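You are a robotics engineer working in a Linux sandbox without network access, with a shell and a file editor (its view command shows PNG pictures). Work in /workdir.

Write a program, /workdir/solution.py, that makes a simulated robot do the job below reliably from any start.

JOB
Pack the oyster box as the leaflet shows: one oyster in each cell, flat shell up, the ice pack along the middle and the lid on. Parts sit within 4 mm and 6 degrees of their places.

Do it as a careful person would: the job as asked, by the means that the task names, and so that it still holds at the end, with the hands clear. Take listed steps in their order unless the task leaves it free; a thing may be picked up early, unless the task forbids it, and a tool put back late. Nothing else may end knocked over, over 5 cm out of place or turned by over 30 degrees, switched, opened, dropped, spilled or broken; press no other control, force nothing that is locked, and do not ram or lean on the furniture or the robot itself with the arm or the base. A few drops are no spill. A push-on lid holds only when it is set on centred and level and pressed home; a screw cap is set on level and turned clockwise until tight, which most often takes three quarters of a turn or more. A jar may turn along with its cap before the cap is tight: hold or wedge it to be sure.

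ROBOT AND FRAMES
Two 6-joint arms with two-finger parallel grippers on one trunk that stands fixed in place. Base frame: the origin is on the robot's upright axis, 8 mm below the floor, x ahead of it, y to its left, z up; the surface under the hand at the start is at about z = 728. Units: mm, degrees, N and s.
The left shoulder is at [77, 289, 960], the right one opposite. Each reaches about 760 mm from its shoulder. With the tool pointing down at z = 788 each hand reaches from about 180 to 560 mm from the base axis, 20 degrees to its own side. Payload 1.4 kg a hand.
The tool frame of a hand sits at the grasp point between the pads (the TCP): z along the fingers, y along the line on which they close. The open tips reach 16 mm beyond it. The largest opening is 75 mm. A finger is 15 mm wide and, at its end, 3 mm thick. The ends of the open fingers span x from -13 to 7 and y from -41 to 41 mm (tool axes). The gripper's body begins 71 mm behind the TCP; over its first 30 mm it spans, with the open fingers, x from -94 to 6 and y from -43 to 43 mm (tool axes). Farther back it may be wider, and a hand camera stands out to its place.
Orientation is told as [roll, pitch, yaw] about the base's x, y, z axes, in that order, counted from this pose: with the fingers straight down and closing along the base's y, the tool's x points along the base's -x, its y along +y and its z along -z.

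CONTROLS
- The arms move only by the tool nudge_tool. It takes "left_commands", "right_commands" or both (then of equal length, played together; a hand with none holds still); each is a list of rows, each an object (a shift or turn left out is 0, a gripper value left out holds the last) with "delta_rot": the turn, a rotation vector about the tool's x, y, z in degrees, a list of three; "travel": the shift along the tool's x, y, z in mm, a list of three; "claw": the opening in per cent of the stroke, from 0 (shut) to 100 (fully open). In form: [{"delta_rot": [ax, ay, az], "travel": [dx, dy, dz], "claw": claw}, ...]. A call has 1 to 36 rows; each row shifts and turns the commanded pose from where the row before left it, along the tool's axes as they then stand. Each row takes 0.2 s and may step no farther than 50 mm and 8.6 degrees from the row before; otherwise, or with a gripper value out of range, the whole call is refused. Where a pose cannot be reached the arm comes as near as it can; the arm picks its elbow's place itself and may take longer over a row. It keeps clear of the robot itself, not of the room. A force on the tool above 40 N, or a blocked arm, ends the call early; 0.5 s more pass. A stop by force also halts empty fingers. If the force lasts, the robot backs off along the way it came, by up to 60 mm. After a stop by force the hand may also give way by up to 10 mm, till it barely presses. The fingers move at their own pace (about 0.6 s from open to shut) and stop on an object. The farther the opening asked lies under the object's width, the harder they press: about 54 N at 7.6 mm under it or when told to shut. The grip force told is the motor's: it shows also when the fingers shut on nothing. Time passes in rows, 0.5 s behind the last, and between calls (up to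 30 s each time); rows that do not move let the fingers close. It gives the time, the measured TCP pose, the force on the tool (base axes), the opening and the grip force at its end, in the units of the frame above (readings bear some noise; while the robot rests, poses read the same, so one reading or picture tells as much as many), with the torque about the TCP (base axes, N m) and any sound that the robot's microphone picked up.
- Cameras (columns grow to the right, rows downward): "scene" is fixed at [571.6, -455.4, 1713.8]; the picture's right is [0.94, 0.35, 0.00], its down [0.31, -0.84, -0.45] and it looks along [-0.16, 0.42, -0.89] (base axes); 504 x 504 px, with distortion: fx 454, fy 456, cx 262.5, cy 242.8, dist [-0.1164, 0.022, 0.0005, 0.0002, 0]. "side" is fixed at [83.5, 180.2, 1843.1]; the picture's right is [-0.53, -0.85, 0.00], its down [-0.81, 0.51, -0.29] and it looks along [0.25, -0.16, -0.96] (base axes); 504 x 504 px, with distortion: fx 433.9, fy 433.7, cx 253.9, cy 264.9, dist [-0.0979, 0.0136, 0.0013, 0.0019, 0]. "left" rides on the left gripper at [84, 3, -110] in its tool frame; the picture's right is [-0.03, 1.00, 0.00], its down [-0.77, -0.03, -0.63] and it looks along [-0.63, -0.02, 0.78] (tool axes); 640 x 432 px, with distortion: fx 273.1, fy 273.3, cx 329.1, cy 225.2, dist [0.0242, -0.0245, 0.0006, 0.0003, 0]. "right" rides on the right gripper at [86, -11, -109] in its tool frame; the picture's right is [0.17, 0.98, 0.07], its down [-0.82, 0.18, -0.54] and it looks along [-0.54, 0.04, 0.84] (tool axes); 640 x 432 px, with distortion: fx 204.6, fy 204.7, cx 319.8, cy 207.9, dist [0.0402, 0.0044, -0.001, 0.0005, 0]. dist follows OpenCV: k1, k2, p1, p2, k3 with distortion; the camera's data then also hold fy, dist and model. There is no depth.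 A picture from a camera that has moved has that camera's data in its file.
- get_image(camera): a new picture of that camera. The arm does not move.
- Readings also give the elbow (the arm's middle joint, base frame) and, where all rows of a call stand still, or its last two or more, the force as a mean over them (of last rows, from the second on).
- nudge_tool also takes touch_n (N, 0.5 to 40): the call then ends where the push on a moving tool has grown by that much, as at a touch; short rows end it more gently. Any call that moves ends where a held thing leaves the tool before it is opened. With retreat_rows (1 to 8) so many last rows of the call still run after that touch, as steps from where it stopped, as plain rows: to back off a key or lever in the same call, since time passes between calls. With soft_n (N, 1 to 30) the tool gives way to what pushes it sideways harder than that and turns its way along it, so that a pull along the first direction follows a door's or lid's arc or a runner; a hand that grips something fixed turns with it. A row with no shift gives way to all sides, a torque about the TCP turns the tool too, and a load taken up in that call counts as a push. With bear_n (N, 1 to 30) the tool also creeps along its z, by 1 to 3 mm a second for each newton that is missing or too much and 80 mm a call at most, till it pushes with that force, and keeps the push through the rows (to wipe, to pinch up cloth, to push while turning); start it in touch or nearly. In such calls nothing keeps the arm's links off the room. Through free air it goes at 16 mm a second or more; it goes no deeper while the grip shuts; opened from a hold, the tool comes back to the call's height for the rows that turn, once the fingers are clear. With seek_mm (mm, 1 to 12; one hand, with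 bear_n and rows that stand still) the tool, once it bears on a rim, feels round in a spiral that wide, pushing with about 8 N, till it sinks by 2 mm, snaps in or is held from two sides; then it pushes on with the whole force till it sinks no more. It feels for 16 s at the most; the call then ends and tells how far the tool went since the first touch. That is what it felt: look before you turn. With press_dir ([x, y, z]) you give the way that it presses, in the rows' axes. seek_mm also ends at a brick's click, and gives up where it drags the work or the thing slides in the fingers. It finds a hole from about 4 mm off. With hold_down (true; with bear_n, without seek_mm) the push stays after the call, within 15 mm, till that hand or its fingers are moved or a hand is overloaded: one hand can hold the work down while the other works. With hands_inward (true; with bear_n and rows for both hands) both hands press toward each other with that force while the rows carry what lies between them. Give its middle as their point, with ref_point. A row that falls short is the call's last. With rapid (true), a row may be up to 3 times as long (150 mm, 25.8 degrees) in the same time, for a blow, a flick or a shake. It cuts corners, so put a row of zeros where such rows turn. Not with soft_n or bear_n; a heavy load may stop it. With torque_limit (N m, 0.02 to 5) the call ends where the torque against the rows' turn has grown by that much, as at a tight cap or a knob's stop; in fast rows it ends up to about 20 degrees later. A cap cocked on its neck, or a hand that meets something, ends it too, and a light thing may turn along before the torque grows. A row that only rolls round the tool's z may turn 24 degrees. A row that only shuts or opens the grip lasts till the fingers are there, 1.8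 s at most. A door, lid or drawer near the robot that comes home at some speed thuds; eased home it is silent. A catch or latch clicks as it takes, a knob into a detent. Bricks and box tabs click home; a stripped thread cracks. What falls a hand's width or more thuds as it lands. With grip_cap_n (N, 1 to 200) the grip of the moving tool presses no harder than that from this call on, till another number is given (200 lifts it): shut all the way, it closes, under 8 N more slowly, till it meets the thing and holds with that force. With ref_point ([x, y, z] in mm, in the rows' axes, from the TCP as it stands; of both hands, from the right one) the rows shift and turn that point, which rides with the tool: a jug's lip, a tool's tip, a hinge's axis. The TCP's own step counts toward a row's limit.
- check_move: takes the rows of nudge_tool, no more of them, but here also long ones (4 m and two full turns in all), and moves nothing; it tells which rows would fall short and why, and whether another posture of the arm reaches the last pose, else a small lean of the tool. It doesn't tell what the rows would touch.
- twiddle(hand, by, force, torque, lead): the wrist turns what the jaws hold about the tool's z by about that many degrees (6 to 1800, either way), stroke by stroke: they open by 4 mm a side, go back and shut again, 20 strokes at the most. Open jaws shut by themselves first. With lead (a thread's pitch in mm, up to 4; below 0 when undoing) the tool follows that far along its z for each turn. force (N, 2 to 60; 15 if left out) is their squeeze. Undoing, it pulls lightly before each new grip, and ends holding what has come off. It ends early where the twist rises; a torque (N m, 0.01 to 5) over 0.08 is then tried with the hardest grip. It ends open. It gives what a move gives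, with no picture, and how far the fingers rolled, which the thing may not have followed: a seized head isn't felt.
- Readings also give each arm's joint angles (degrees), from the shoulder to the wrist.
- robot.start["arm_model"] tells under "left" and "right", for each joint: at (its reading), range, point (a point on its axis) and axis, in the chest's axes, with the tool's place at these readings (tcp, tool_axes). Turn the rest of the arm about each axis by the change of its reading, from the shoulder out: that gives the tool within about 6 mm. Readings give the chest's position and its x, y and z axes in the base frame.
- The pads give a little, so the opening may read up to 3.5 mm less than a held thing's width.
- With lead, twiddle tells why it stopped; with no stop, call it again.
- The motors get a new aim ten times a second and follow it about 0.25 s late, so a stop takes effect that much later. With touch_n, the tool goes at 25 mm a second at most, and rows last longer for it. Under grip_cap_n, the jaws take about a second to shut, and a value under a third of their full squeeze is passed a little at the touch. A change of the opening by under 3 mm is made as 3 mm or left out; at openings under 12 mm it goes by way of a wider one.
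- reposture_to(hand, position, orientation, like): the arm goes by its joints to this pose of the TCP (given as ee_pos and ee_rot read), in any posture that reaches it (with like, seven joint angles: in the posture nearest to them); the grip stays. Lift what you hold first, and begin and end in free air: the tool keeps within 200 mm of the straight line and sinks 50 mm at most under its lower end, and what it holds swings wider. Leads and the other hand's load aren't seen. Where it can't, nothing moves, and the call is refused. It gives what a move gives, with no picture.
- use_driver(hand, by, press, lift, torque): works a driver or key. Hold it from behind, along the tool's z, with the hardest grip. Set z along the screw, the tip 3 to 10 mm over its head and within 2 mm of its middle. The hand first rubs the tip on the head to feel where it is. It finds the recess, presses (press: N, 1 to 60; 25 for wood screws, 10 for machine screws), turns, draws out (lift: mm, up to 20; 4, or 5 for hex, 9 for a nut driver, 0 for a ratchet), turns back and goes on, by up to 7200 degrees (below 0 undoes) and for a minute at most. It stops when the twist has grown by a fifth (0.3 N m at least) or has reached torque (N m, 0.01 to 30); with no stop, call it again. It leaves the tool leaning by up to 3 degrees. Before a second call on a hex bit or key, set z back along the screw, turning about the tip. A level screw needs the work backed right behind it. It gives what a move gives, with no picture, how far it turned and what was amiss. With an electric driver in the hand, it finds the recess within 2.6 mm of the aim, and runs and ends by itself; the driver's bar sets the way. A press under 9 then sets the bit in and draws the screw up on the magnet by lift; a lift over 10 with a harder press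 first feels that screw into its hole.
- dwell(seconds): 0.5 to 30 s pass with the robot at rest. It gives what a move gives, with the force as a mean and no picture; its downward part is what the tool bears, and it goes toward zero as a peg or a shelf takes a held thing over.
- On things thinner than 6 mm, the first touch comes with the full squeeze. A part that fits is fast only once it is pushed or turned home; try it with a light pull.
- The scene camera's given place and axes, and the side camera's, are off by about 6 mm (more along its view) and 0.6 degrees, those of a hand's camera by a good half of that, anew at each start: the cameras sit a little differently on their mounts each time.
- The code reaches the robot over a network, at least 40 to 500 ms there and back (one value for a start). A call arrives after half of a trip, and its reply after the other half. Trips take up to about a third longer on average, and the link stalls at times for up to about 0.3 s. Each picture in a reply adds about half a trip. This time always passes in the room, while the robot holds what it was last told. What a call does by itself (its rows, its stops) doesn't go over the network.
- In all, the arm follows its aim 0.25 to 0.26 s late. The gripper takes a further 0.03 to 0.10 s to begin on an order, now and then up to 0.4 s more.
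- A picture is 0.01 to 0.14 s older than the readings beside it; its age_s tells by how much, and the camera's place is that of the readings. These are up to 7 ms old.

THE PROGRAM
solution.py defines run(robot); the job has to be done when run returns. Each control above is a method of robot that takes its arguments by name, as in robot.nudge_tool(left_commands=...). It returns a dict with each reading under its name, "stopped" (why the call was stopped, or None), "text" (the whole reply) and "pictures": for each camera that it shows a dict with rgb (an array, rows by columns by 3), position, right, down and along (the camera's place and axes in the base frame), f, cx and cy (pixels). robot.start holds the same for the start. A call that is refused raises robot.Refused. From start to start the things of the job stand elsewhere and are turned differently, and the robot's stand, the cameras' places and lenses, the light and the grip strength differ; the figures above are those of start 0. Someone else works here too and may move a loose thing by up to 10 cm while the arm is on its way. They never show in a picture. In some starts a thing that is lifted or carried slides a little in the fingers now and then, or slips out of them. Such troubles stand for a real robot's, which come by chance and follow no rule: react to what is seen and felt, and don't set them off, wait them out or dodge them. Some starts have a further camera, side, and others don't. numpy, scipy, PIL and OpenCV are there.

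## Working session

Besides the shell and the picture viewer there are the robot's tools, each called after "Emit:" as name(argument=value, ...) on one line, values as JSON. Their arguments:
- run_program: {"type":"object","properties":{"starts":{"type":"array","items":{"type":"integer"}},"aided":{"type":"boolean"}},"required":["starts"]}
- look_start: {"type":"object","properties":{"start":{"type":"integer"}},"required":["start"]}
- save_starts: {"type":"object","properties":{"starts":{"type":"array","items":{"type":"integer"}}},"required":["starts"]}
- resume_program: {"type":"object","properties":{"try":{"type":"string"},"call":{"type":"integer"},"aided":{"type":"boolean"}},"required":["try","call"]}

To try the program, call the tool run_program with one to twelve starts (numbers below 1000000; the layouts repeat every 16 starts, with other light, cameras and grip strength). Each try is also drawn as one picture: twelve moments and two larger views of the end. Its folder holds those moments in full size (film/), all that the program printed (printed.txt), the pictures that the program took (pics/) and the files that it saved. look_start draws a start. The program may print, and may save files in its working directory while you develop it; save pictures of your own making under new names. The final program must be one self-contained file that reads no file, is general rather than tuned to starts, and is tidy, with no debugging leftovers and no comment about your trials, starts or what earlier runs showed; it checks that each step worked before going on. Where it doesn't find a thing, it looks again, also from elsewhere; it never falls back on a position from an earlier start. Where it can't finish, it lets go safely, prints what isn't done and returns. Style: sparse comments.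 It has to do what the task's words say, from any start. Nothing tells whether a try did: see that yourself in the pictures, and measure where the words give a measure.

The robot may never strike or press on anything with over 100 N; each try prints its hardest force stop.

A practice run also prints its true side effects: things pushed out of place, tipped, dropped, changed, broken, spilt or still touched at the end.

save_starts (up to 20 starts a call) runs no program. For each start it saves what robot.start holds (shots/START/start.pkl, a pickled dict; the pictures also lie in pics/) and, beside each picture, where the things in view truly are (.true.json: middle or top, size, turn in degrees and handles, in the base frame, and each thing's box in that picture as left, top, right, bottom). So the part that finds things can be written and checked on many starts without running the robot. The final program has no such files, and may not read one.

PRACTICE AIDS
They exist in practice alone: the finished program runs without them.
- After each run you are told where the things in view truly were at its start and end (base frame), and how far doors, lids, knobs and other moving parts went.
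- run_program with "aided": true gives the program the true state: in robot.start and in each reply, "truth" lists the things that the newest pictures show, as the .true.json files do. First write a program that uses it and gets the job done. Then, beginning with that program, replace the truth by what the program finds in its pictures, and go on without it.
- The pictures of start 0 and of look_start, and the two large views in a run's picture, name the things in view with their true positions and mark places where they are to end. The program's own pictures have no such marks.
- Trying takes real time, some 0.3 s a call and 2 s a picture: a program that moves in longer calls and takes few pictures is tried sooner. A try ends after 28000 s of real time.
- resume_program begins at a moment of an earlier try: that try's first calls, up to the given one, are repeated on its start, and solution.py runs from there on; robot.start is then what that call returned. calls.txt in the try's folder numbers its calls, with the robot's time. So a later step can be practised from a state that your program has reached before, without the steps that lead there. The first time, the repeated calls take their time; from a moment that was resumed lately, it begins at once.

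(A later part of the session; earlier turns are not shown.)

```bash
cd /workdir && cat src/01_base.py src/02_models.py
```

```text
"""Packs the oyster box: long divider, short dividers, six oysters, ice pack, lid.

Poses are 4 x 4 matrices in the base frame; lengths are in mm and angles in degrees.
"""
import itertools
from collections import namedtuple
from copy import copy
from functools import lru_cache

import cv2
import numpy as np
from scipy.linalg import block_diag
from scipy.ndimage import gaussian_filter1d
from scipy.optimize import linear_sum_assignment
from scipy.sparse import csr_matrix
from scipy.spatial import ConvexHull
from scipy.spatial.transform import Rotation

DEG = np.pi / 180
UP = np.array([0.0, 0.0, 1.0])


class Trouble(Exception):
    """A step did not work out; the things have to be looked at afresh."""


# ---------------------------------------------------------------- geometry

def shift(x=0.0, y=0.0, z=0.0):
    pose = np.eye(4)
    pose[:3, 3] = x, y, z
    return pose


def turn_x(angle):
    c, s = np.cos(angle * DEG), np.sin(angle * DEG)
    return np.array([[1, 0, 0, 0], [0, c, -s, 0], [0, s, c, 0], [0, 0, 0, 1]])


def turn_y(angle):
    c, s = np.cos(angle * DEG), np.sin(angle * DEG)
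    return np.array([[c, 0, s, 0], [0, 1, 0, 0], [-s, 0, c, 0], [0, 0, 0, 1]])


def turn_z(angle):
    c, s = np.cos(angle * DEG), np.sin(angle * DEG)
    return np.array([[c, -s, 0, 0], [s, c, 0, 0], [0, 0, 1, 0], [0, 0, 0, 1]])


def raised(pose, height):
    return shift(z=height) @ pose


def inverse(pose):
    out = np.eye(4)
    out[:3, :3] = pose[:3, :3].T
    out[:3, 3] = -pose[:3, 3] @ pose[:3, :3]
    return out


def apply(pose, points):
    return np.asarray(points, float) @ pose[:3, :3].T + pose[:3, 3]


def from_twist(twist):
    pose = shift(*twist[:3])
    pose[:3, :3] = cv2.Rodrigues(np.asarray(twist[3:], float) * DEG)[0]
    return pose


def to_twist(pose):
    return np.r_[pose[:3, 3], Rotation.from_matrix(pose[:3, :3]).as_rotvec() / DEG]


def difference(a, b):
    """Distance and angle between two poses."""
    cosine = (np.sum(a[:3, :3] * b[:3, :3]) - 1) / 2
    return np.linalg.norm(a[:3, 3] - b[:3, 3]), np.arccos(min(1, max(-1, cosine))) / DEG


def between(a, b, length, angle):
    """Poses on the straight way from a (left out) to b, in steps of at most this size."""
    twist = to_twist(inverse(a) @ b)
    count = int(max(np.linalg.norm(twist[:3]) / length, np.linalg.norm(twist[3:]) / angle)) + 1
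    return [a @ from_twist(twist * (k + 1) / count) for k in range(count)]


def yaw_of(pose):
    return np.arctan2(pose[1, 0], pose[0, 0]) / DEG


def tilt_of(pose):
    return np.arccos(min(1, max(-1, pose[2, 2]))) / DEG


def wrap(angle, period=360):
    return (angle + period / 2) % period - period / 2


def unit(vectors):
    return vectors / np.maximum(np.linalg.norm(vectors, axis=-1, keepdims=True), 1e-9)


def cuboid(x, y, z):
    """Corners of a box; each side is given as a span or as a half length."""
    return np.array(list(itertools.product(*[(-s, s) if np.isscalar(s) else s for s in (x, y, z)])), float)


def prism(outline, half_thickness):
    return np.array([(x, y, z) for x, z in outline for y in (-half_thickness, half_thickness)], float)


class Shape:
    """A solid made of convex pieces, with sample points along its edges."""

    def __init__(self, pieces, spacing=4.0):
        self.planes, self.starts, corners, samples = [], [], [], []
        for piece in pieces:
            hull = ConvexHull(piece)
            corners.append(hull.points[hull.vertices])
            self.starts.append(len(self.planes))
            self.planes.extend(np.unique(hull.equations.round(5), axis=0))
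            for face, (simplex, neighbours) in enumerate(zip(hull.simplices, hull.neighbors)):
                for k, other in enumerate(neighbours):
                    n1, n2 = hull.equations[face, :3], hull.equations[other, :3]
                    if other < face or n1 @ n2 > 0.99999:
                        continue
                    a, b = hull.points[np.delete(simplex, k)]
                    count = max(1, round(np.linalg.norm(b - a) / spacing))
                    samples += [(a + (b - a) * (i + 0.5) / count, unit(b - a), n1, n2) for i in range(count)]
        self.planes, self.pieces, self.corners = np.array(self.planes), corners, np.vstack(corners)
        points, tangents, n1, n2 = np.array(samples).transpose(1, 0, 2)
        cosine = np.sum(n1 * n2, 1)[:, None]
        real = np.ones(len(points), bool)
        if len(pieces) > 1:
            for a, b in ((n1, n2), (n2, n1)):
                real &= self.distance(points + 0.5 * unit(b - cosine * a) - 0.001 * a) > 0
        self.points, self.tangents, self.faces = points[real], tangents[real], (n1[real], n2[real])
        self.sharp = cosine[real, 0] < 0.6
        self.surface = np.vstack([self.corners, self.points])
        self.low, self.high = self.corners.min(0), self.corners.max(0)
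        self.middle = (self.low + self.high) / 2
        self.radius = np.linalg.norm(self.corners - self.middle, axis=1).max()

    def distance(self, points):
        """Lower bound of the distance to the solid; negative inside."""
        height = points @ self.planes[:, :3].T + self.planes[:, 3]
        return np.maximum.reduceat(height, self.starts, axis=1).min(1)

    def hides(self, eye, points):
        rays = points - eye
        hidden = np.zeros(len(points), bool)
        near = np.linalg.norm(np.cross(unit(rays), self.middle - eye), axis=1) < self.radius
        if near.any():
            rate = rays[near] @ self.planes[:, :3].T + 1e-9
            when = -(self.planes[:, :3] @ eye + self.planes[:, 3] + 0.05) / rate
            enter = np.maximum.reduceat(np.where(rate < 0, when, 0), self.starts, axis=1)
            leave = np.minimum.reduceat(np.where(rate > 0, when, 1), self.starts, axis=1)
            hidden[near] = (np.maximum(enter, 0) < np.minimum(leave, 1)).any(1)
        return hidden


# ---------------------------------------------------------------- arm kinematics

DOWN = np.diag([-1.0, 1.0, -1.0, 1.0])
SHOULDER = {"left": shift(60, 300, 960), "right": shift(60, -300, 960)}
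UPPER_ARM, FOREARM, WRIST_DROP = 264.0, (245.0, 60.0), 74.0
FLANGE_TO_TOOL = shift(-44, 0, -166.3) @ DOWN
JOINT_LOW = np.array([-135, -75, 28, -85, -84, -114.0])
JOINT_HIGH = np.array([135, 112, 165, 85, 84, 114.0])
MOTOR_GAIN = np.array([80, 80, 80, 10, 10, 10]) * DEG
STROKE, FINGER_TIP = 75.0, 14.5


def link_poses(side, q):
    """Frames of the upper arm, forearm, wrist and tool."""
    upper = SHOULDER[side] @ turn_z(q[0]) @ shift(20) @ turn_y(q[1])
    fore = upper @ shift(z=UPPER_ARM) @ turn_y(q[2] - 90)
    wrist = fore @ shift(FOREARM[0], 0, FOREARM[1]) @ turn_y(q[3] - 90)
    return np.array([upper, fore, wrist, wrist @ shift(z=-WRIST_DROP) @ turn_x(q[4]) @ turn_z(q[5]) @ FLANGE_TO_TOOL])


def forward(side, q):
    return link_poses(side, q)[-1]


def backward(side, poses):
    """Joint angles for one tool pose or an array of them; NaN where it is too far away."""
    flange = inverse(SHOULDER[side]) @ poses @ inverse(FLANGE_TO_TOOL)
    x, y, z = np.moveaxis(flange[..., :3, :], (-2, -1), (0, 1))
    heading = np.arctan2(y[3], x[3])
    x, y = np.cos(heading) * x + np.sin(heading) * y, np.cos(heading) * y - np.sin(heading) * x
    pitch = np.arctan2(x[2], z[2])
    out, up = x[3] + WRIST_DROP * np.sin(pitch) - 20, z[3] + WRIST_DROP * np.cos(pitch)
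    fore = np.hypot(*FOREARM)
    cosine = (out ** 2 + up ** 2 - UPPER_ARM ** 2 - fore ** 2) / (2 * UPPER_ARM * fore)
    bend = np.arccos(np.where(np.abs(cosine) <= 1, cosine, np.nan))
    shoulder = np.arctan2(out, up) - np.arctan2(fore * np.sin(bend), UPPER_ARM + fore * cosine)
    elbow = bend + np.arctan2(FOREARM[1], FOREARM[0])
    return np.stack([heading, shoulder, elbow, pitch + np.pi - shoulder - elbow,
                     -np.arcsin(np.clip(y[2], -1, 1)), np.arctan2(y[0], y[1])], -1) / DEG


def joint_room(q):
    """Degrees to the nearest joint limit; negative where the arm cannot go."""
    return np.nan_to_num(np.minimum(q - JOINT_LOW, JOINT_HIGH - q).min(-1), nan=-99)


def gravity_torque(q):
    shoulder, fore, pitch = np.moveaxis(np.cumsum(q[..., 1:4], -1) - (0, 14, 180), -1, 0) * DEG
    roll = q[..., 4] * DEG
    wrist = (0.9 + 0.6 * np.cos(roll)) * np.sin(pitch) - 0.1 * np.cos(pitch)
    elbow = wrist - 4.9 * np.sin(fore)
    none = np.zeros_like(roll)
    return np.stack([none, elbow - 8.4 * np.sin(shoulder), elbow, wrist, 0.6 * np.sin(roll) * np.cos(pitch), none], -1)


# Rows: joint zero errors, give per N m, error at the shoulder, error at the tool.
ERROR_MEAN = np.array([[0] * 6, [0.32, 0.045, 0.03, 0.55, 0.6, 0.55], [0] * 6, [0] * 6])
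ERROR_SPREAD = np.array([[1, 0.7, 0.7, 3, 1.5, 3], [0.08, 0.03, 0.04, 0.15, 0.2, 0.15],
                         [12, 8, 12, 1.2, 1.2, 0.5], [5, 3, 5, 0.4, 0.4, 0.4]])


def shoulder_error(side, errors):
    return SHOULDER[side] @ from_twist(errors[2]) @ inverse(SHOULDER[side])


def true_links(side, errors, q, lag=0.0):
    """Where the links really are when the motors read q and trail their aim by lag."""
    torque = gravity_torque(q) + MOTOR_GAIN * lag
    *links, tool = shoulder_error(side, errors) @ link_poses(side, q + errors[0] - errors[1] * torque)
    return links + [tool @ from_twist(errors[3])]


# ---------------------------------------------------------------- shapes of the robot and of the things

def mirrored(pieces, *axes):
    for axis in axes:
        pieces = pieces + [piece * np.where(np.arange(3) == axis, -1, 1) for piece in pieces]
    return pieces


def rod(a, b, radius):
    along = unit(np.subtract(b, a))
    first = unit(np.cross(along, np.eye(3)[np.abs(along).argmin()]))
    angles = (np.arange(8)[:, None] + 0.5) * np.pi / 4
    ring = 1.05 * radius * (np.cos(angles) * first + np.sin(angles) * np.cross(along, first))
    return np.vstack([ring + a, ring + b])


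def finger_pieces(gap):
    sections = [[(5, 0, 14.8), (5, 2.8, 14.8), (-6.7, 0, 13.4), (-6.7, 2.8, 13.4)]]
    for z, back, inner, outer in ((-11, -24.6, 0, 6.7), (-47, -57.3, 2.2, 21.7), (-61, -67.3, 2.2, 25.8)):
        sections.append([(x, y, z) for x in (5.5, back) for y in (inner, outer)])
    return mirrored([np.array(a + b) + (0, gap / 2, 0) for a, b in zip(sections, sections[1:])], 1)


@lru_cache(None)
def hand_shape(gap):
    return Shape(finger_pieces(gap) + [
        prism([(6, -61), (6, -74), (-95, -74), (-95, -57), (-60, -46)], max(43, gap / 2 + 26)),
        cuboid((-94, 6), 43, (-101, -74)), rod((-44, 0, -101), (-44, 0, -195), 31)], 6)


def camera_shape(lens):
    return Shape([rod((-44, 0, -122), lens + (10, 0, -12), 9), cuboid(17, 16, 17) + lens + (8, 0, -11)], 8)


UPPER_ARM_SHAPE = Shape([rod((0, 0, 0), (0, 0, 264), 34), rod((0, -45, 264), (0, 45, 264), 36)], 12)
FOREARM_SHAPE = Shape([rod((0, 0, 0), (70, 0, 60), 38), rod((50, 0, 60), (275, 0, 60), 34)], 12)
WRIST_SHAPE = Shape([rod((0, -36, 0), (0, 36, 0), 31), rod((0, 0, 0), (65, 0, -50), 30),
                     rod((30, 0, -74), (92, 0, -74), 31)], 12)
TRUNK_SHAPE = Shape([cuboid((-130, 160), 440, (790, 868)), rod((-50, 0, 868), (-50, 0, 1800), 40)]
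                    + mirrored([rod((60, 300, 868), (60, 300, 990), 50)], 1), 25)
TOP_SHAPE = Shape([cuboid((0, 1400), 1200, (-100, 0))], 2000)

FLOOR, RIM, DIVIDER_TOP, LID_PLUG = 6.0, 69.0, 46.0, 8.3
BLOCK_PLATE, BLOCK_PITCH, ICE_LEVEL, PAN_RIM = 8.0, 35.6, 10.3, 19.0
CELLS = [(x, y) for x in (-83, 0, 83) for y in (-52, 52)]


def box_pieces():
    wall = [(0, 0), (0, RIM), (-3.5, RIM), (-6, RIM - 2.5), (-6, 0)]
    rib = [(2.5, FLOOR), (8.5, FLOOR), (8.5, 41), (5.2, 41), (2.5, 37)]
    return ([cuboid(129, 108, (0, FLOOR))]
            + mirrored([prism(wall, 108) + (129, 0, 0)], 0)
            + mirrored([prism(wall, 129)[:, [1, 0, 2]] + (0, 108, 0)], 1)
            + mirrored([prism(rib, 3.5)[:, [1, 0, 2]] + (119.5, 0, 0)], 0, 1)
            + mirrored([piece + (41, 98.5, 0) for piece in mirrored([prism(rib, 3.5)], 0)], 0, 1))


def oyster_pieces():
    angles = np.arange(16) * np.pi / 8
    outline = np.c_[0.6 + 41.3 * np.cos(angles), 24.9 * np.sin(angles) * (1 - 0.28 * np.cos(angles))]
    return [np.vstack([np.c_[outline * size, np.full(16, z)] for z, size in ((0, 0.4), (8, 0.8), (20, 1), (26, 0.6))])]


PIECES = {
    "fingers": finger_pieces(STROKE),
    "box": box_pieces(),
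    "long divider": [cuboid(122, 2, (0, 20)), cuboid(38.5, 2, (0, 40))] + mirrored([cuboid((43.5, 122), 2, (0, 40))], 0),
    "short divider": [cuboid(101, 2, (20, 40))] + mirrored([cuboid((2.5, 101), 2, (0, 40))], 0),
    "block": [cuboid(99.6, 46.8, (0, BLOCK_PLATE))]
             + mirrored([cuboid((67, 83), y, (BLOCK_PLATE, 20.3)) for y in ((3, 32.6), (38.6, 46.8))], 0, 1),
    "dividers": [cuboid(105, 42, (0, 36))],
    "oyster": oyster_pieces(),
    "ice pack": [np.vstack([cuboid(82.5, 24.5, (2.5, 15.5)), cuboid(80, 27, (2.5, 15.5)), cuboid(80, 24.5, (0, 18))])],
    "lid": [cuboid(122, 101, (0, LID_PLUG)), cuboid(129, 108, (LID_PLUG, 11.8)), cuboid(59.5, 7.7, (11.8, 28.7))],
    "leaflet": [prism([(-110, 0), (110, 0), (68, 248)], 210)[:, [1, 0, 2]]],
}


def pan_pieces(x, y):
    return mirrored([cuboid((x - 8, x), y, (0, PAN_RIM))], 0) + mirrored([cuboid(x, (y - 8, y), (0, PAN_RIM))], 1)


@lru_cache(None)
def thing_shape(kind, scale):
    return Shape([piece * scale for piece in PIECES[kind]], {"leaflet": 10, "fingers": 2}.get(kind, 4))


class Solid:
    def __init__(self, shape, pose):
        self.shape, self.pose = shape, pose

    @property
    def middle(self):
        return apply(self.pose, self.shape.middle)

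    @property
    def corners(self):
        return apply(self.pose, self.shape.corners)

    def clearance(self, other, enough=30.0):
        """Roughly the distance between two solids; negative where they overlap."""
        least = enough
        if np.linalg.norm(self.middle - other.middle) < self.shape.radius + other.shape.radius + enough:
            for a, b in ((self, other), (other, self)):
                points = apply(inverse(b.pose) @ a.pose, a.shape.surface)
                points = points[np.all((points > b.shape.low - enough) & (points < b.shape.high + enough), 1)]
                if len(points):
                    least = min(least, b.shape.distance(points).min())
        return least


class Part(Solid):
    """A thing on the table. Its origin is the middle of its underside, and x runs along its length."""

    def __init__(self, kind, scale, pose=None):
        super().__init__(None, pose)
        self.kind = kind
        self.resize(scale)

    def resize(self, scale):
        self.scale = scale
        if self.kind in PIECES:
            self.shape = thing_shape(self.kind, 1.0 if self.kind == "leaflet" else round(scale, 3))

    def move(self, pose, riders=()):
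        change = pose @ inverse(self.pose)
        for each in (self, *riders):
            each.pose = from_twist(to_twist(change @ each.pose))

    def at(self, pose):
        twin = copy(self)
        twin.pose = pose
        return twin
```

```bash
cd /workdir && cat src/03_view.py src/04_fit.py src/05_calibrate.py
```

```text
# ---------------------------------------------------------------- pictures

PIXEL = 1 / 230
TABLE_GREEN = 95


def camera_pose(picture):
    pose = shift(*picture["position"])
    pose[:3, :3] = Rotation.from_matrix(np.c_[picture["right"], picture["down"], picture["along"]]).as_matrix()
    return pose


def sample(image, pixels):
    """Bilinear values of an image at (column, row) positions of any shape."""
    flat = pixels.reshape(-1, 2).astype(np.float32)
    padded = np.zeros((len(flat) // 1024 + 1, 1024, 2), np.float32)
    padded.reshape(-1, 2)[:len(flat)] = flat
    values = cv2.remap(image, padded, None, cv2.INTER_LINEAR, borderMode=cv2.BORDER_REPLICATE)
    return values.reshape((-1,) + image.shape[2:])[:len(flat)].reshape(pixels.shape[:-1] + image.shape[2:])


def hidden(eye, points, solids):
    result = np.zeros(len(points), bool)
    for solid in solids:
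        back = inverse(solid.pose)
        result[~result] = solid.shape.hides(apply(back, eye), apply(back, points[~result]))
    return result


class View:
    """A picture with its camera."""

    def __init__(self, picture):
        self.rgb, self.pose = np.ascontiguousarray(picture["rgb"]), camera_pose(picture)
        self.focal = np.array([picture["f"], picture.get("fy", picture["f"])])
        self.centre = np.array([picture["cx"], picture["cy"]])
        self.distortion = np.array(picture.get("dist", [0.0] * 5), float)
        self.size = np.array(self.rgb.shape[1::-1])
        self.free = np.ones(self.size[::-1] // 4 + 1, bool)
        self.arm = self.q = self.lag = None

    @property
    def eye(self):
        return self.pose[:3, 3]

    def project(self, points):
        local = (points - self.eye) @ self.pose[:3, :3]
        depth = np.maximum(local[..., 2], 1e-3)
        x, y = np.clip(local[..., 0] / depth, -9, 9), np.clip(local[..., 1] / depth, -9, 9)
        k1, k2, p1, p2, k3 = self.distortion
        r2 = np.minimum(x * x + y * y, 3.0)
        gain = 1 + r2 * (k1 + r2 * (k2 + r2 * k3))
        return np.stack([x * gain + 2 * p1 * x * y + p2 * (r2 + 2 * x * x),
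                         y * gain + 2 * p2 * x * y + p1 * (r2 + 2 * y * y)], -1) * self.focal + self.centre

    def rays(self, pixels):
        """Unit directions in the camera's own axes."""
        matrix = np.array([[self.focal[0], 0, self.centre[0]], [0, self.focal[1], self.centre[1]], [0, 0, 1]])
        flat = cv2.undistortPointsIter(np.array(pixels, float).reshape(-1, 1, 2), matrix, self.distortion,
                                       None, None, (3, 30, 1e-6)).reshape(-1, 2)
        return unit(np.c_[flat, np.ones(len(flat))])

    def mask(self, solids, margin=1):
        """Leaves out the pixels that these solids cover."""
        grid = np.indices(self.free.shape).reshape(2, -1).T[:, ::-1] * 4 + 1.5
        far = apply(self.pose, 3000 * self.rays(grid))
        covered = hidden(self.eye, far, solids).reshape(self.free.shape).astype(np.uint8)
        self.free = cv2.dilate(covered, np.ones((2 * margin + 1,) * 2)) == 0

    def contains(self, pixels):
        inside = np.all((pixels > 3) & (pixels < self.size - 4), axis=-1)
        inside &= np.sum(((pixels - self.centre) / self.focal) ** 2, -1) < 2.25
        cells = (pixels * inside[..., None] // 4).astype(int)
        return inside & self.free[cells[..., 1], cells[..., 0]]

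    def sees(self, points, solids):
        seen = self.contains(self.project(points))
        seen[seen] = ~hidden(self.eye, points[seen], solids)
        return seen

    def slopes(self, points, normals):
        """How far each point's picture moves along its normal per mm of the point."""
        here = self.project(points)
        return np.stack([np.sum((self.project(points + 0.1 * e) - here) * normals, 1) * 10 for e in np.eye(3)], 1)


# ---------------------------------------------------------------- fitting shapes to edges

def ramp(value, zero, one):
    return np.clip((value - zero) / (one - zero), 0, 1)


def likeness(kind, colour):
    """How well colours suit a kind of thing, from 0 to 1."""
    red, green, blue = np.moveaxis(colour.astype(np.float32) + 8, -1, 0)
    warmth = np.log(red / blue)
    if kind == "fingers":
        return 0.6 + 0.4 * ramp(np.maximum(red, blue), 130, 80)
    if kind == "table":
        return ramp(warmth, -0.15, -0.35) * ramp(green, 1.6 * TABLE_GREEN, 1.35 * TABLE_GREEN)
    if kind == "ice pack":
        return ramp(warmth, -0.1, -0.3) * ramp(green, 0.9 * TABLE_GREEN, 1.55 * TABLE_GREEN)
    if kind == "ice":
        return ramp(np.abs(warmth - 0.03), 0.4, 0.25) * ramp(blue, 85, 115)
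    if kind == "oyster":
        return ramp(warmth, -0.1, 0.15) * ramp(np.log(red / green), 0.32, 0.2) * ramp(blue, 165, 110)
    if kind in ("block", "leaflet"):
        return ramp(warmth, -0.4, -0.1)
    return ramp(warmth, -0.1, 0.4)


class Edges:
    """The edge points of a part that a view can see."""

    def __init__(self, view, part, scene):
        shape = part.shape
        toward = unit(apply(inverse(part.pose), view.eye) - shape.points)
        first, second = (np.sum(toward * normal, 1) for normal in shape.faces)
        outline = first * second < 0
        shaded = shape.points[:, 2] < (4 if part.kind == "ice pack" else -1)
        chosen = np.flatnonzero((outline | (shape.sharp & (first > 0.05) & (second > 0.05))) & ~shaded)
        lifted = apply(part.pose, shape.points[chosen] + 0.6 * toward[chosen])
        chosen = chosen[view.sees(lifted, [part] + [other for other in scene if other is not part])]
        self.view, self.part, self.local, self.outline = view, part, shape.points[chosen], outline[chosen]
        self.points = apply(part.pose, self.local)
        self.pixels = view.project(self.points)
        along = view.project(apply(part.pose, self.local + shape.tangents[chosen])) - self.pixels
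        self.length = np.clip(np.linalg.norm(along, axis=1), 0, 1.5)
        self.along = unit(along)
        outward = view.project(apply(part.pose, self.local + sum(n[chosen] for n in shape.faces))) - self.pixels
        normals = self.along[:, ::-1] * [1, -1]
        self.normals = normals * np.where(np.sum(normals * outward, 1) < 0, -1, 1)[:, None]
        self.slopes = view.slopes(self.points, self.normals)
        self.offsets = self.weights = np.zeros((0, 5))

    def search(self, reach):
        """Finds the strongest colour steps across each edge point, up to this many mm away."""
        if not len(self.points):
            return self
        half = int(np.clip(reach * np.linalg.norm(self.slopes, axis=1).max(), 2, 40)) + 3
        steps = np.arange(-half, half + 0.1, 0.5)
        grid = self.pixels[:, None] + steps[:, None] * self.normals[:, None]
        image = self.view.rgb.astype(np.float32)
        colour = sum(sample(image, grid + k * self.along[:, None]) for k in (-1.5, -0.5, 0.5, 1.5)) / 4
        change = np.linalg.norm(gaussian_filter1d(colour, 1.2, axis=1, order=1), axis=2)
        change *= 200 / (colour.max(2) + 60)
        before, after = np.roll(change, 1, 1), np.roll(change, -1, 1)
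        peak = (change > before) & (change >= after) & self.view.contains(grid) & (np.abs(steps) <= half - 2)
        suits = likeness(self.part.kind, colour)
        inner, outer = np.roll(suits, 3, 1), np.roll(suits, -3, 1)
        fitting = np.where(self.outline[:, None], inner * np.clip(0.5 + inner - outer, 0, 1), 0.5 * inner * outer)
        strength = peak * fitting * change ** 2 / (change ** 2 + 16)
        best = np.argsort(-strength, 1)[:, :5]
        refined = steps + 0.25 * (after - before) / np.maximum(2 * change - before - after, 1e-6) * peak
        self.offsets, self.weights = np.take_along_axis(refined, best, 1), np.take_along_axis(strength, best, 1)
        return self

    def jacobian(self, frame):
        """Pixels along the normals per unit of a twist in this frame."""
        slopes = self.slopes @ frame[:3, :3]
        return np.c_[slopes, np.cross(apply(inverse(frame), self.points), slopes) * DEG]

    def nearest(self, width):
        return nearest_steps(self.offsets, self.weights, np.zeros(len(self.offsets)), width)


def nearest_steps(offsets, weights, moved, width):
    votes = weights * np.exp(-0.5 * np.minimum(((offsets - moved[..., None]) / width) ** 2, 60))
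    return offsets[np.arange(len(offsets)), votes.argmax(-1)], votes.max(-1)


def best_twist(edges, frame, spread, guess, tries):
    """The twist in a frame that puts the most edge points on colour steps, given a prior around guess."""
    jacobian = np.vstack([e.jacobian(frame) for e in edges]) * spread
    offsets, weights = np.vstack([e.offsets for e in edges]), np.vstack([e.weights * e.length[:, None] for e in edges])
    stride = len(offsets) * tries // 24000 + 1
    jacobian, offsets, weights = jacobian[::stride], offsets[::stride], weights[::stride] * stride
    centre = guess / spread
    x = np.zeros((tries, 6))
    x[1:] = centre + np.random.default_rng(0).normal(size=(tries - 1, 6))
    widest = max(1.5, 0.4 * np.sqrt(np.mean(np.sum(jacobian ** 2, 1)))) if tries > 1 else 1.2
    for width in np.geomspace(widest, 0.7, 8):
        target, votes = nearest_steps(offsets, weights, x @ jacobian.T, width)
        weighted = jacobian.T * (votes / width ** 2)[:, None]
        x = np.linalg.solve(weighted @ jacobian + np.eye(6), weighted @ target[..., None] + centre[:, None])[..., 0]
    votes = nearest_steps(offsets, weights, x @ jacobian.T, 0.9)[1]
    return x[np.argmax(votes.sum(1) - 0.7 * np.sum((x - centre) ** 2, 1))] * spread


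Fit = namedtuple("Fit", "share length")


def support(part, views, scene):
    """The share of the part's visible outline that lies on colour steps, and that outline's length in points."""
    edges = [Edges(view, part, scene).search(3) for view in views]
    votes = np.concatenate([e.nearest(2.2 if part.kind == "oyster" else 1.3)[1][e.outline] for e in edges])
    length = np.concatenate([e.length[e.outline] for e in edges])
    return Fit(float(np.minimum(4 * votes, 1) @ length / (length.sum() + 2)), float(length.sum()))


def align(part, views, scene, spread, tries=40, riders=()):
    """Moves the part and its riders onto their edges; spread is the doubt about its pose, in its own axes."""
    spread, prior = np.array(spread, float), part.pose
    reach = 2.5 * (spread[:3].max() + spread[3:].max() * DEG * part.shape.radius * 0.7)
    scene = [other for other in scene if other is not part] + [part, *riders]
    for count, distance in ((tries, reach), (1, 3)):
        edges = [Edges(view, each, scene).search(distance) for view in views for each in (part, *riders)]
        if sum(len(e.points) for e in edges) < 8:
            return Fit(0.0, 0.0)
        twist = best_twist(edges, part.pose, spread, to_twist(inverse(part.pose) @ prior), count)
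        part.move(part.pose @ from_twist(twist), riders)
    return support(part, views, scene)


def register(view, parts, scene, spread, tries=30):
    """Corrects the view's camera pose so that parts of known pose lie on their edges."""
    spread, prior = np.array(spread, float), view.pose
    reach = 2.5 * (spread[2] + spread[3] * DEG * np.linalg.norm(parts[0].middle - view.eye))
    for count, distance in ((tries, reach), (1, 3)):
        edges = [Edges(view, part, scene).search(distance) for part in parts]
        if sum(len(e.points) for e in edges) >= 20:
            twist = best_twist(edges, view.pose, spread, to_twist(inverse(prior) @ view.pose), count)
            view.pose = view.pose @ inverse(from_twist(twist))


def edge_equations(views, parts, scene, width):
    """Normal equations for a twist of each view and for a twist and a growth in per cent of each part."""
    size = 6 * len(views) + 7 * len(parts)
    matrix, vector = np.zeros((size, size)), np.zeros(size)
    for (i, view), (j, part) in itertools.product(enumerate(views), enumerate(parts)):
        edges = Edges(view, part, scene).search(3 * width)
        offsets, votes = edges.nearest(width)
        growth = np.sum(edges.slopes * (edges.points - part.pose[:3, 3]), 1) / 100
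        jacobian = np.c_[-edges.jacobian(view.pose), edges.jacobian(part.pose), growth]
        weighted = jacobian.T * votes * edges.length / width ** 2
        index = np.r_[6 * i + np.arange(6), 6 * len(views) + 7 * j + np.arange(7)]
        matrix[np.ix_(index, index)] += weighted @ jacobian
        vector[index] += weighted @ offsets
    return matrix, vector


# ---------------------------------------------------------------- calibrating the arms from their own pictures

def trim_camera(arm, views):
    """Finds where the camera really sits, from the outline of the open fingers, and evens out its colours."""
    lens = arm.lens
    lens.rgb, lens.pose = np.median([view.rgb for view in views], 0), arm.stated_mount
    register(lens, [Part("fingers", 1.0, np.eye(4))], [], (2.3, 2.3, 4.4, 0.15, 0.15, 0.2), 80)
    pixels = np.vstack([view.rgb[:200:4, ::4].reshape(-1, 3) for view in views]) + 1.0
    white = np.median(pixels[(pixels.min(1) > 0.75 * pixels.max(1)) & (pixels[:, 1] > 100)], 0)
    blue = np.median(pixels[pixels[:, 2] > 1.45 * pixels[:, 0]], 0)
    arm.mount, arm.gains = lens.pose, np.diag(white[1] / white * (TABLE_GREEN - 8) / blue[1])
    lens.mask([Solid(hand_shape(STROKE), np.eye(4))], 3)
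    for view in views:
        view.rgb, view.free = cv2.transform(view.rgb, arm.gains), lens.free


def matched_rays(views):
    """For each feature found in two views: their numbers and the ray to it in each."""
    sift = cv2.SIFT_create(contrastThreshold=0.02, enable_precise_upscale=True)
    features, matches = [], []
    for view in views:
        points, descriptors = sift.detectAndCompute(cv2.cvtColor(view.rgb, cv2.COLOR_RGB2GRAY), None)
        pixels = np.array([point.pt for point in points])
        usable = view.contains(pixels)
        descriptors = np.sqrt(descriptors / (descriptors.sum(1, keepdims=True) + 1e-6))
        features.append((view.rays(pixels)[usable], descriptors[usable]))
    for i, j in itertools.combinations(range(len(views)), 2):
        similarity = features[i][1] @ features[j][1].T
        if min(similarity.shape) < 12 or np.linalg.norm(views[i].eye - views[j].eye) < 20:
            continue
        partner = similarity.argmax(1)
        second, first = np.sort(np.partition(similarity, -2)[:, -2:]).T
        good = (1 - first < 0.64 * (1 - second)) & (similarity.argmax(0)[partner] == np.arange(len(partner)))
        if good.sum() < 12:
            continue
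        a, b = features[i][0][good], features[j][0][partner[good]]
        agree = cv2.findEssentialMat(a[:, :2] / a[:, 2:], b[:, :2] / b[:, 2:], np.eye(3), cv2.USAC_FAST, 0.99,
                                     PIXEL, 300)[1]
        if agree is not None and agree.sum() >= 12:
            agree = agree[:, 0] > 0
            matches.append((np.full(agree.sum(), i), np.full(agree.sum(), j), a[agree], b[agree]))
    return [np.concatenate(column) for column in zip(*matches)]


def feature_equations(views, matches, width):
    """Normal equations for the twists of the views that make matched rays meet."""
    i, j, a, b = matches
    poses = np.array([view.pose for view in views])
    axes, baseline = poses[:, :3, :3], poses[j, :3, 3] - poses[i, :3, 3]
    a, b = np.einsum("nij,nj->ni", axes[i], a), np.einsum("nij,nj->ni", axes[j], b)
    size = PIXEL * np.sqrt(np.sum(np.cross(baseline, a) ** 2 + np.cross(baseline, b) ** 2, 1, keepdims=True))
    miss = np.sum(baseline * np.cross(a, b), 1, keepdims=True) / size
    by_place = np.cross(a, b) / size - miss * baseline / np.sum(baseline ** 2, 1, keepdims=True)
    blocks = ((i, -by_place), (i, np.cross(a, np.cross(b, baseline)) * DEG / size),
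              (j, by_place), (j, np.cross(b, np.cross(baseline, a)) * DEG / size))
    weight = 0.5 / width / (1 + (miss / width) ** 2)
    values = weight * np.hstack([np.einsum("ni,nij->nj", block, axes[k]) for k, block in blocks])
    columns = np.c_[6 * i[:, None] + np.arange(6), 6 * j[:, None] + np.arange(6)]
    jacobian = csr_matrix((values.ravel(), columns.ravel(), 12 * np.arange(len(i) + 1)), (len(i), 6 * len(views)))
    return (jacobian.T @ jacobian).toarray(), -jacobian.T @ (weight * miss)[:, 0]


class Calibration:
    """Adjusts the arms' errors until their pictures agree with each other and with the things' shapes."""

    def __init__(self, arms, views):
        self.arms, self.views, self.matches = arms, views, matched_rays(views)
        self.wobble = np.zeros((len(views), 6))
        self.place_views()

    def camera(self, k, errors):
        view = self.views[k]
        return true_links(view.arm.side, errors, view.q, view.lag)[-1] @ view.arm.mount @ from_twist(self.wobble[k])

    def place_views(self):
        for k, view in enumerate(self.views):
            view.pose = self.camera(k, view.arm.errors)

    def influence(self):
        """Twists of the views per unit of each arm's errors and of each view's own wobble."""
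        by_errors = np.zeros((len(self.views), 6, 2, 24))
        for k, view in enumerate(self.views):
            for n, nudge in enumerate(0.01 * np.eye(24).reshape(24, 4, 6)):
                m = inverse(view.pose) @ self.camera(k, view.arm.errors + nudge)
                by_errors[k, :, self.arms.index(view.arm), n] = 100 * np.r_[m[:3, 3], m[[2, 0, 1], [1, 2, 0]] / DEG]
        return np.c_[by_errors.reshape(-1, 48), np.eye(self.wobble.size)]

    def step(self, width, table=None, parts=()):
        """One round; the parts stand level on the table, whose height and scale are adjusted too."""
        count = self.wobble.size
        matrix, vector = edge_equations(self.views, parts, table.parts if parts else [], 1.5 * width)
        feature_matrix, feature_vector = feature_equations(self.views, self.matches, width)
        matrix[:count, :count] += feature_matrix
        vector[:count] += feature_vector
        shared = np.vstack([np.zeros((count, 2))] + [np.eye(7)[:, [2, 6]]] * len(parts))
        influence = np.c_[block_diag(self.influence(), *[np.eye(7)[:, [0, 1, 5]]] * len(parts)), shared]
        loose = np.zeros(3 * len(parts) + 2)
        now = np.r_[np.ravel([arm.errors - ERROR_MEAN for arm in self.arms]), self.wobble.ravel(), loose]
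        spread = np.r_[np.ravel([ERROR_SPREAD] * 2), np.tile(np.repeat([0.3, 0.06], 3), len(self.views)), loose + 20]
        change = np.linalg.solve(influence.T @ matrix @ influence + np.diag(spread ** -2),
                                 influence.T @ vector - now / spread ** 2)
        for arm, errors in zip(self.arms, change[:48].reshape(2, 4, 6)):
            arm.errors = arm.errors + errors
        self.wobble += change[48:48 + count].reshape(-1, 6)
        self.place_views()
        for part, (x, y, yaw) in zip(parts, change[48 + count:-2].reshape(-1, 3)):
            part.pose = part.pose @ shift(x, y) @ turn_z(yaw)
        if parts:
            table.resize(table.height + change[-2], table.scale * (1 + change[-1] / 100))
```

```bash
cd /workdir && cat src/06_search.py src/07_arm.py
```

```text
# ---------------------------------------------------------------- finding things

WORK_AREA = (0, -520), (950, 800)


def covers(corners, points, margin=0.0):
    """Whether the points lie, seen from above, this far within the hull of the corners."""
    sides = ConvexHull(corners[:, :2]).equations
    return np.max(points[..., :2] @ sides[:, :2].T + sides[:, 2], -1) < -margin


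def outlines(corners, poses):
    """Points round the hull of the corners as seen from above, for each of these poses."""
    ring = corners[ConvexHull(corners[:, :2]).vertices]
    points = np.vstack([np.linspace(a, b, int(np.linalg.norm(b - a) / 18) + 1, endpoint=False)
                        for a, b in zip(ring, np.roll(ring, 1, 0))])
    return points @ np.swapaxes(poses[..., :3, :3], -1, -2) + poses[..., None, :3, 3]


class Area:
    """A grid over a piece of the table."""

    def __init__(self, low, high, step=3.0):
        self.low, self.step = np.array(low[:2], float), step
        self.grid = np.dstack(np.meshgrid(*[np.arange(a, b, step) for a, b in zip(low[:2], high)], indexing="ij"))

    def colours(self, views, kind, height, screens=(), beyond=0.0):
        """How well each point at this height looks like the kind from all sides; NaN where it is not seen."""
        points = np.c_[self.grid.reshape(-1, 2), np.full(self.grid.size // 2, height)]
        total, count = np.zeros((2, len(points)))
        for view in views:
            pixels = view.project(points)
            seen = view.contains(pixels)
            seen[seen] = ~hidden(view.eye, points[seen] + beyond * (points[seen] - view.eye), screens)
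            total[seen] += (0.1 + 0.9 * likeness(kind, sample(view.rgb, pixels[seen]))) ** -0.5
            count += seen
        return np.where(count > 0, (count / np.maximum(total, 1)) ** 2, np.nan).reshape(self.grid.shape[:2])

    def likely_poses(self, part, views, scene, count):
        """Poses, as high and as tilted as the part's own, at which its footprint suits the colours best."""
        start = shift(*-part.middle[:2]) @ part.pose
        corners = apply(start, part.shape.corners)
        radii = np.linalg.norm(corners[:, :2], axis=1)
        height = corners[np.argmax(radii + 0.01 * corners[:, 2]), 2] - 2
        colours = self.colours(views, part.kind, height, scene, 0.5 if "divider" in part.kind else 0)
        colours = np.nan_to_num(colours - 0.5).astype(np.float32)
        half = int((radii.max() + 16) / self.step)
        cells = (np.indices((2 * half + 1,) * 2).transpose(1, 2, 0) - half) * self.step
        best, best_yaw = np.full(colours.shape, -1.0), np.zeros(colours.shape)
        for yaw in np.arange(0, 360 if part.kind == "oyster" else 180, 1.5 * self.step / radii.max() / DEG):
            sides = ConvexHull(apply(turn_z(yaw), corners)[:, :2]).equations
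            distance = np.max(cells @ sides[:, :2].T + sides[:, 2], -1)
            inside, around = (distance < 0) & (distance > -20), (distance > 3) & (distance < 13)
            score = cv2.filter2D(colours, -1, inside / inside.sum() - 0.7 * around / around.sum(), borderType=0)
            best, best_yaw = np.maximum(score, best), np.where(score > best, yaw, best_yaw)
        poses = []
        for _ in range(count):
            cell = np.unravel_index(best.argmax(), best.shape)
            poses.append(shift(*self.grid[cell]) @ turn_z(best_yaw[cell]) @ start)
            away = (self.grid - self.grid[cell]) @ turn_z(best_yaw[cell])[:2, :2]
            best[np.all(np.abs(away) < np.maximum(0.3 * np.ptp(corners[:, :2], axis=0), 12), -1)] = -1
        return poses


def best_fit(part, poses, views, scene, spread, tries=24):
    """Tries the part at each pose; gives the twin that fits best, and its fit."""
    best = part, Fit(0.0, 0.0)
    for pose in poses:
        twin = part.at(pose)
        fit = align(twin, views, scene, spread, tries)
        if merit(fit) > merit(best[1]) and all(twin.clearance(other) > -4 for other in scene):
            best = twin, fit
    return best


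def merit(fit):
    return fit.share * fit.length / (fit.length + 20)


def convincing(fit):
    return fit.share > 0.72 and fit.length > 25


def level(along, across, yaw, height=0.01, tilt=0.01):
    """The doubt about the pose of a thing that stands about level."""
    return along, across, height, tilt, tilt, yaw


class Table:
    """What is known of the things."""

    def __init__(self):
        self.height, self.scale, self.parts = 720.0, 1.0, []

    def resize(self, height, scale):
        for part in self.parts:
            part.pose = raised(part.pose, height - self.height)
            part.resize(scale)
        self.height, self.scale = height, scale

    def new(self, kind, height=0.0):
        return Part(kind, self.scale, shift(z=self.height + height))

    def every(self, kind):
        return [part for part in self.parts if kind in part.kind]

    def the(self, kind):
        return self.every(kind)[0]

    def without(self, *parts):
        return [part for part in self.parts if part not in parts]

    def riders(self, holder):
        """The things that stand in the box or in the block."""
        top = {"box": RIM - 4, "block": BLOCK_PLATE + 4}.get(holder.kind, 0) * self.scale
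        return [part for part in self.without(holder)
                if 3 < part.pose[2, 3] - self.height < top and covers(holder.corners, part.middle)]

    def add(self, part, fit):
        if merit(fit) < 0.55:
            raise Trouble(f"the {part.kind} was not found")
        self.parts.append(part)

    def find_lid(self, views):
        """The lid also tells the table's height and the size of the things."""
        found = []
        for self.scale in np.arange(0.91, 1.08, 0.02):
            lid = self.new("lid")
            poses = Area(*WORK_AREA, 5).likely_poses(lid, views, [], 2)
            found.append((best_fit(lid, poses, views, [], level(6, 6, 2, 8, 0.5)), self.scale))
        (lid, fit), self.scale = max(found, key=lambda entry: merit(entry[0][1]))
        lid.pose = shift(*lid.pose[:3, 3]) @ turn_z(yaw_of(lid.pose))
        self.height = lid.pose[2, 3]
        self.add(lid, fit)

    def find(self, kind, views):
        part = self.new(kind)
        poses = Area(*WORK_AREA).likely_poses(part, views, self.parts, 3)
        self.add(*best_fit(part, poses, views, self.parts, level(5, 5, 2), 40))

    def find_leaflet(self, views):
        part = self.new("leaflet")
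        poses = Area((450, -300), (1000, 700), 10).likely_poses(part, views, self.parts, 3)
        facing = [pose @ turn_z(180 * (pose[0, 1] < 0)) for pose in poses]
        self.add(*best_fit(part, facing, views, self.parts, level(15, 15, 4), 40))

    def find_dividers(self, views):
        group, rows = self.new("dividers", BLOCK_PLATE * self.scale), []
        for pose, yaw in itertools.product(Area(*WORK_AREA, 5).likely_poses(group, views, self.parts, 2), (0, 180)):
            row = [Part(kind, self.scale, pose @ turn_z(yaw) @ shift(y=slot * BLOCK_PITCH * self.scale))
                   for kind, slot in (("long divider", -1), ("short divider", 0), ("short divider", 1))]
            total = 0
            for k, part in enumerate(row):
                beside_block = [part.pose @ shift(0, -12, -BLOCK_PLATE * self.scale)] * (k == 0)
                row[k], fit = best_fit(part, [part.pose] + beside_block, views, self.parts + row[:k] + row[k + 1:],
                                       level(10, 6, 3), 60)
                total += merit(fit)
            rows.append((total, row))
        row = max(rows, key=lambda entry: entry[0])[1]
        return row + [Part("block", self.scale, raised(row[1].pose, -BLOCK_PLATE * self.scale))]

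    def find_oysters(self, views):
        part = self.new("oyster", ICE_LEVEL)
        found = [best_fit(part, [pose @ turn_z(yaw) for yaw in (-15, 15, 165, 195)], views, self.parts, level(4, 4, 10))
                 for pose in Area(*WORK_AREA, 4).likely_poses(part, views, self.parts, 12)]
        for part, fit in sorted(found, key=lambda entry: -merit(entry[1])):
            if len(self.every("oyster")) < len(CELLS) and all(part.clearance(other) > -4 for other in self.parts):
                self.add(part, fit)
        if len(self.every("oyster")) < len(CELLS):
            raise Trouble("not all oysters were found")

    def find_pan(self, views, points):
        """The pan is the patch of ice around these points."""
        area = Area(points.min(0) - 150, points.max(0)[:2] + 150)
        ice = area.colours(views, "ice", self.height + ICE_LEVEL, self.without(*self.every("pan"))) > 0.45
        for part in self.parts:
            if part.kind in ("oyster", "ice pack") and abs(part.pose[2, 3] - self.height - ICE_LEVEL) < 4:
                ice |= covers(part.corners, area.grid)
        labels = cv2.connectedComponents(cv2.morphologyEx(ice.astype(np.uint8), cv2.MORPH_OPEN, np.ones((5, 5))))[1]
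        counts = np.bincount(labels[covers(points, area.grid)], minlength=2)[1:]
        (x, y), (length, width), yaw = cv2.minAreaRect(area.grid[labels == 1 + counts.argmax()].astype(np.float32))
        if not 170 < min(length, width) <= max(length, width) < 340:
            raise Trouble("the ice pan was not found")
        pan = Part("pan", 1.0, shift(x, y, self.height) @ turn_z(yaw))
        pan.shape = Shape(pan_pieces(length / 2 + 7, width / 2 + 7), 8)
        self.parts = self.without(*self.every("pan")) + [pan]


# ---------------------------------------------------------------- moving an arm

class Arm:
    """One arm: its readings, the aim that its motors were last given, and its calibration."""

    def __init__(self, robot, side):
        self.robot, self.side = robot, side
        self.errors, self.trim, self.gains = ERROR_MEAN.astype(float), np.zeros((2, 6)), np.eye(3)
        self.home = np.array([35.0 if side == "left" else -35.0, 10, 90, 70, 0, 0])
        self.q = self.reply = self.load = self.held = None
        self.read(robot.start)
        self.aim = self.q
        self.lens = View(robot.start["pictures"][side])
        self.stated_mount = self.mount = inverse(forward(side, self.q)) @ self.lens.pose
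        self.camera_shape = camera_shape(self.mount[:3, 3])

    def read(self, reply):
        self.reply = reply
        roll, pitch, yaw = self.reading("ee_rot")
        q = backward(self.side, shift(*self.reading("ee_pos")) @ turn_z(yaw) @ turn_y(pitch) @ turn_x(roll) @ DOWN)
        sign = 1 if self.side == "left" else -1
        joints = (np.delete(self.reading("joint angles"), 2) - [0, 0, 0, 0, 90, 0]) * [-sign, 1, 1, 1, sign, sign]
        self.q = q if np.all(np.abs(q - joints) < 1) else joints

    def reading(self, name):
        return self.reply[f"{self.side}_{name}"]

    @property
    def gap(self):
        return self.reading("finger_gap")

    @property
    def lag(self):
        return self.aim - self.q

    @property
    def angles(self):
        """What the motors would read here if they pulled against nothing but gravity."""
        return self.q - self.errors[1] * MOTOR_GAIN * self.lag

    @property
    def pose(self):
        return self.pose_at(self.angles)

    def pose_at(self, q):
        return true_links(self.side, self.errors, q)[-1]

    def solve(self, poses):
        """The angles at which the hand truly has these poses."""
        stated = inverse(shoulder_error(self.side, self.errors)) @ poses @ inverse(from_twist(self.errors[3]))
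        q = backward(self.side, stated) - self.errors[0]
        return q + self.errors[1] * gravity_torque(q)

    def solids(self, q=None, gap=None):
        """Upper arm, forearm, wrist, hand, camera and what the hand holds."""
        links = true_links(self.side, self.errors, self.angles if q is None else q)
        hand = hand_shape(int(np.clip(round(self.gap if gap is None else gap), 0, STROKE)))
        shapes = UPPER_ARM_SHAPE, FOREARM_SHAPE, WRIST_SHAPE, hand, self.camera_shape
        load = [self.load.at(links[-1] @ self.held)] if self.load else []
        return [Solid(shape, pose) for shape, pose in zip(shapes, links + links[-1:])] + load

    def resync(self):
        """Makes the aim known again by setting it to where the arm stands."""
        self.aim = self.q
        self.read(self.robot.reposture_to(hand=self.side, position=list(self.reading("ee_pos")),
                                          orientation=list(self.reading("ee_rot"))))

    def fine_steps(self, a, b):
        distance, angle = difference(forward(self.side, a), forward(self.side, b))
        return [b] if distance < 48 and angle < 8.4 else self.fine_steps(a, (a + b) / 2) + self.fine_steps((a + b) / 2, b)

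    def send(self, path, gap=None, **options):
        path = [q for a, b in zip([self.aim, *path], path) for q in self.fine_steps(a, b)]
        for first in range(0, len(path), 36):
            piece = path[first:first + 36]
            poses = [forward(self.side, q) for q in [self.aim] + piece]
            twists = [to_twist(inverse(a) @ b).tolist() for a, b in zip(poses, poses[1:])]
            rows = [{"travel": twist[:3], "delta_rot": twist[3:]} for twist in twists]
            if gap is not None:
                rows[0]["claw"] = float(np.clip(100 * gap / STROKE, 0, 100))
            self.read(self.robot.nudge_tool(**{f"{self.side}_commands": rows}, **options))
            self.aim = piece[-1]
            if self.reply["stopped"] or "short" in self.reply["text"]:
                reason = self.reply["stopped"] or "it fell short"
                self.resync()
                raise Trouble(f"the {self.side} arm was stopped: {reason}")

    def lead(self, q, way):
        """How far the aim has to run ahead of joints that turn this way (-1 to 1) against their friction."""
        load = abs(gravity_torque(q)[1])
        ahead = self.trim[0] + [0.5, 0.37 + 0.07 * load, 1.0, 0.8, 0.77, 0.64]
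        behind = self.trim[1] - [0.5, 0.21 * load, 1.0, 0.8, 0.77, 0.64]
        return (ahead + behind) / 2 + way * (ahead - behind) / 2

    def follow(self, path, still=2, gap=None):
        """Takes the joints through these angles and lets them come to rest; gives the way that each went last."""
        path = np.array([self.angles, *path])
        if np.min(joint_room(path[1:])) < 0:
            raise Trouble(f"the {self.side} arm does not reach there")
        way, rows = np.zeros(6), []
        for before, q in zip(path, path[1:]):
            way = np.where(np.abs(q - before) > 0.06 / len(path), np.sign(q - before), way)
            rows += [before + self.lead(q, way)] * (not rows) + [q + self.lead(q, way)]
        self.send(rows + rows[-1:] * still + [path[-1] + self.lead(path[-1], 0)], gap)
        return way

    def travel(self, waypoints, step=40.0, gap=None):
        """Moves through these joint angles, easing in and out."""
        path, here = [], self.angles
        for goal in waypoints:
            count = 2
            while True:
                share = np.arange(count + 1) / count
                leg = [here + (goal - here) * s for s in share - 0.12 * np.sin(2 * np.pi * share)]
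                poses = [forward(self.side, q) for q in leg]
                if np.all(np.max([difference(a, b) for a, b in zip(poses, poses[1:])], 0) < (step, 8.2)):
                    break
                count += 1 + count // 8
            path, here = path + leg[1:], goal
        self.follow(path, 2, gap)

    def steer(self, pose, step=8.0, gap=None):
        """Moves the hand in a straight line."""
        return self.follow(self.solve(np.array(between(self.pose, pose, step, 3))), gap=gap)

    def settle(self, pose, tolerance=1.0, rounds=5):
        """Brings the hand, in free air, accurately to a pose, and learns the joints' friction from the misses."""
        for _ in range(rounds):
            distance, angle = difference(self.pose, pose)
            if distance < tolerance and angle < 0.5 * tolerance:
                break
            way = self.steer(pose)
            miss = np.clip(self.solve(pose) - self.angles, -0.4, 0.4)
            self.trim = np.clip(self.trim + 0.6 * miss * [way > 0, way < 0], -0.6, 0.6)

    def straining(self, q, force):
        """The aim at which the hand, if it is held at these angles, pushes with this force."""
        levers = [self.pose_at(q + step)[:3, 3] - self.pose_at(q - step)[:3, 3] for step in 0.5 * np.eye(6)]
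        stretch = np.dot(levers, force) / (1000 * DEG) * (1 / MOTOR_GAIN + self.errors[1])
        return np.clip(q + stretch + self.lead(q, np.clip(stretch, -1, 1)), JOINT_LOW - 3, JOINT_HIGH + 3)

    def press(self, force):
        q = self.angles
        self.send([self.straining(q, share * force) for share in (0.15, 0.3, 0.5, 0.7, 0.9, 1, 1, 1)])
        q = self.angles
        self.send([self.straining(q, share * force) for share in (0.6, 0.3, 0, 0)])

    def set_gap(self, gap):
        self.send([self.aim], gap)

    def picture(self):
        view = View(self.robot.get_image(camera=self.side)["pictures"][self.side])
        q = backward(self.side, view.pose @ inverse(self.stated_mount))
        if np.all(np.abs(q - self.q) < 3):
            self.q = q
        view.arm, view.q, view.lag, view.pose = self, self.q, self.lag, self.pose @ self.mount
        view.rgb = cv2.transform(view.rgb, self.gains)
        return view
```

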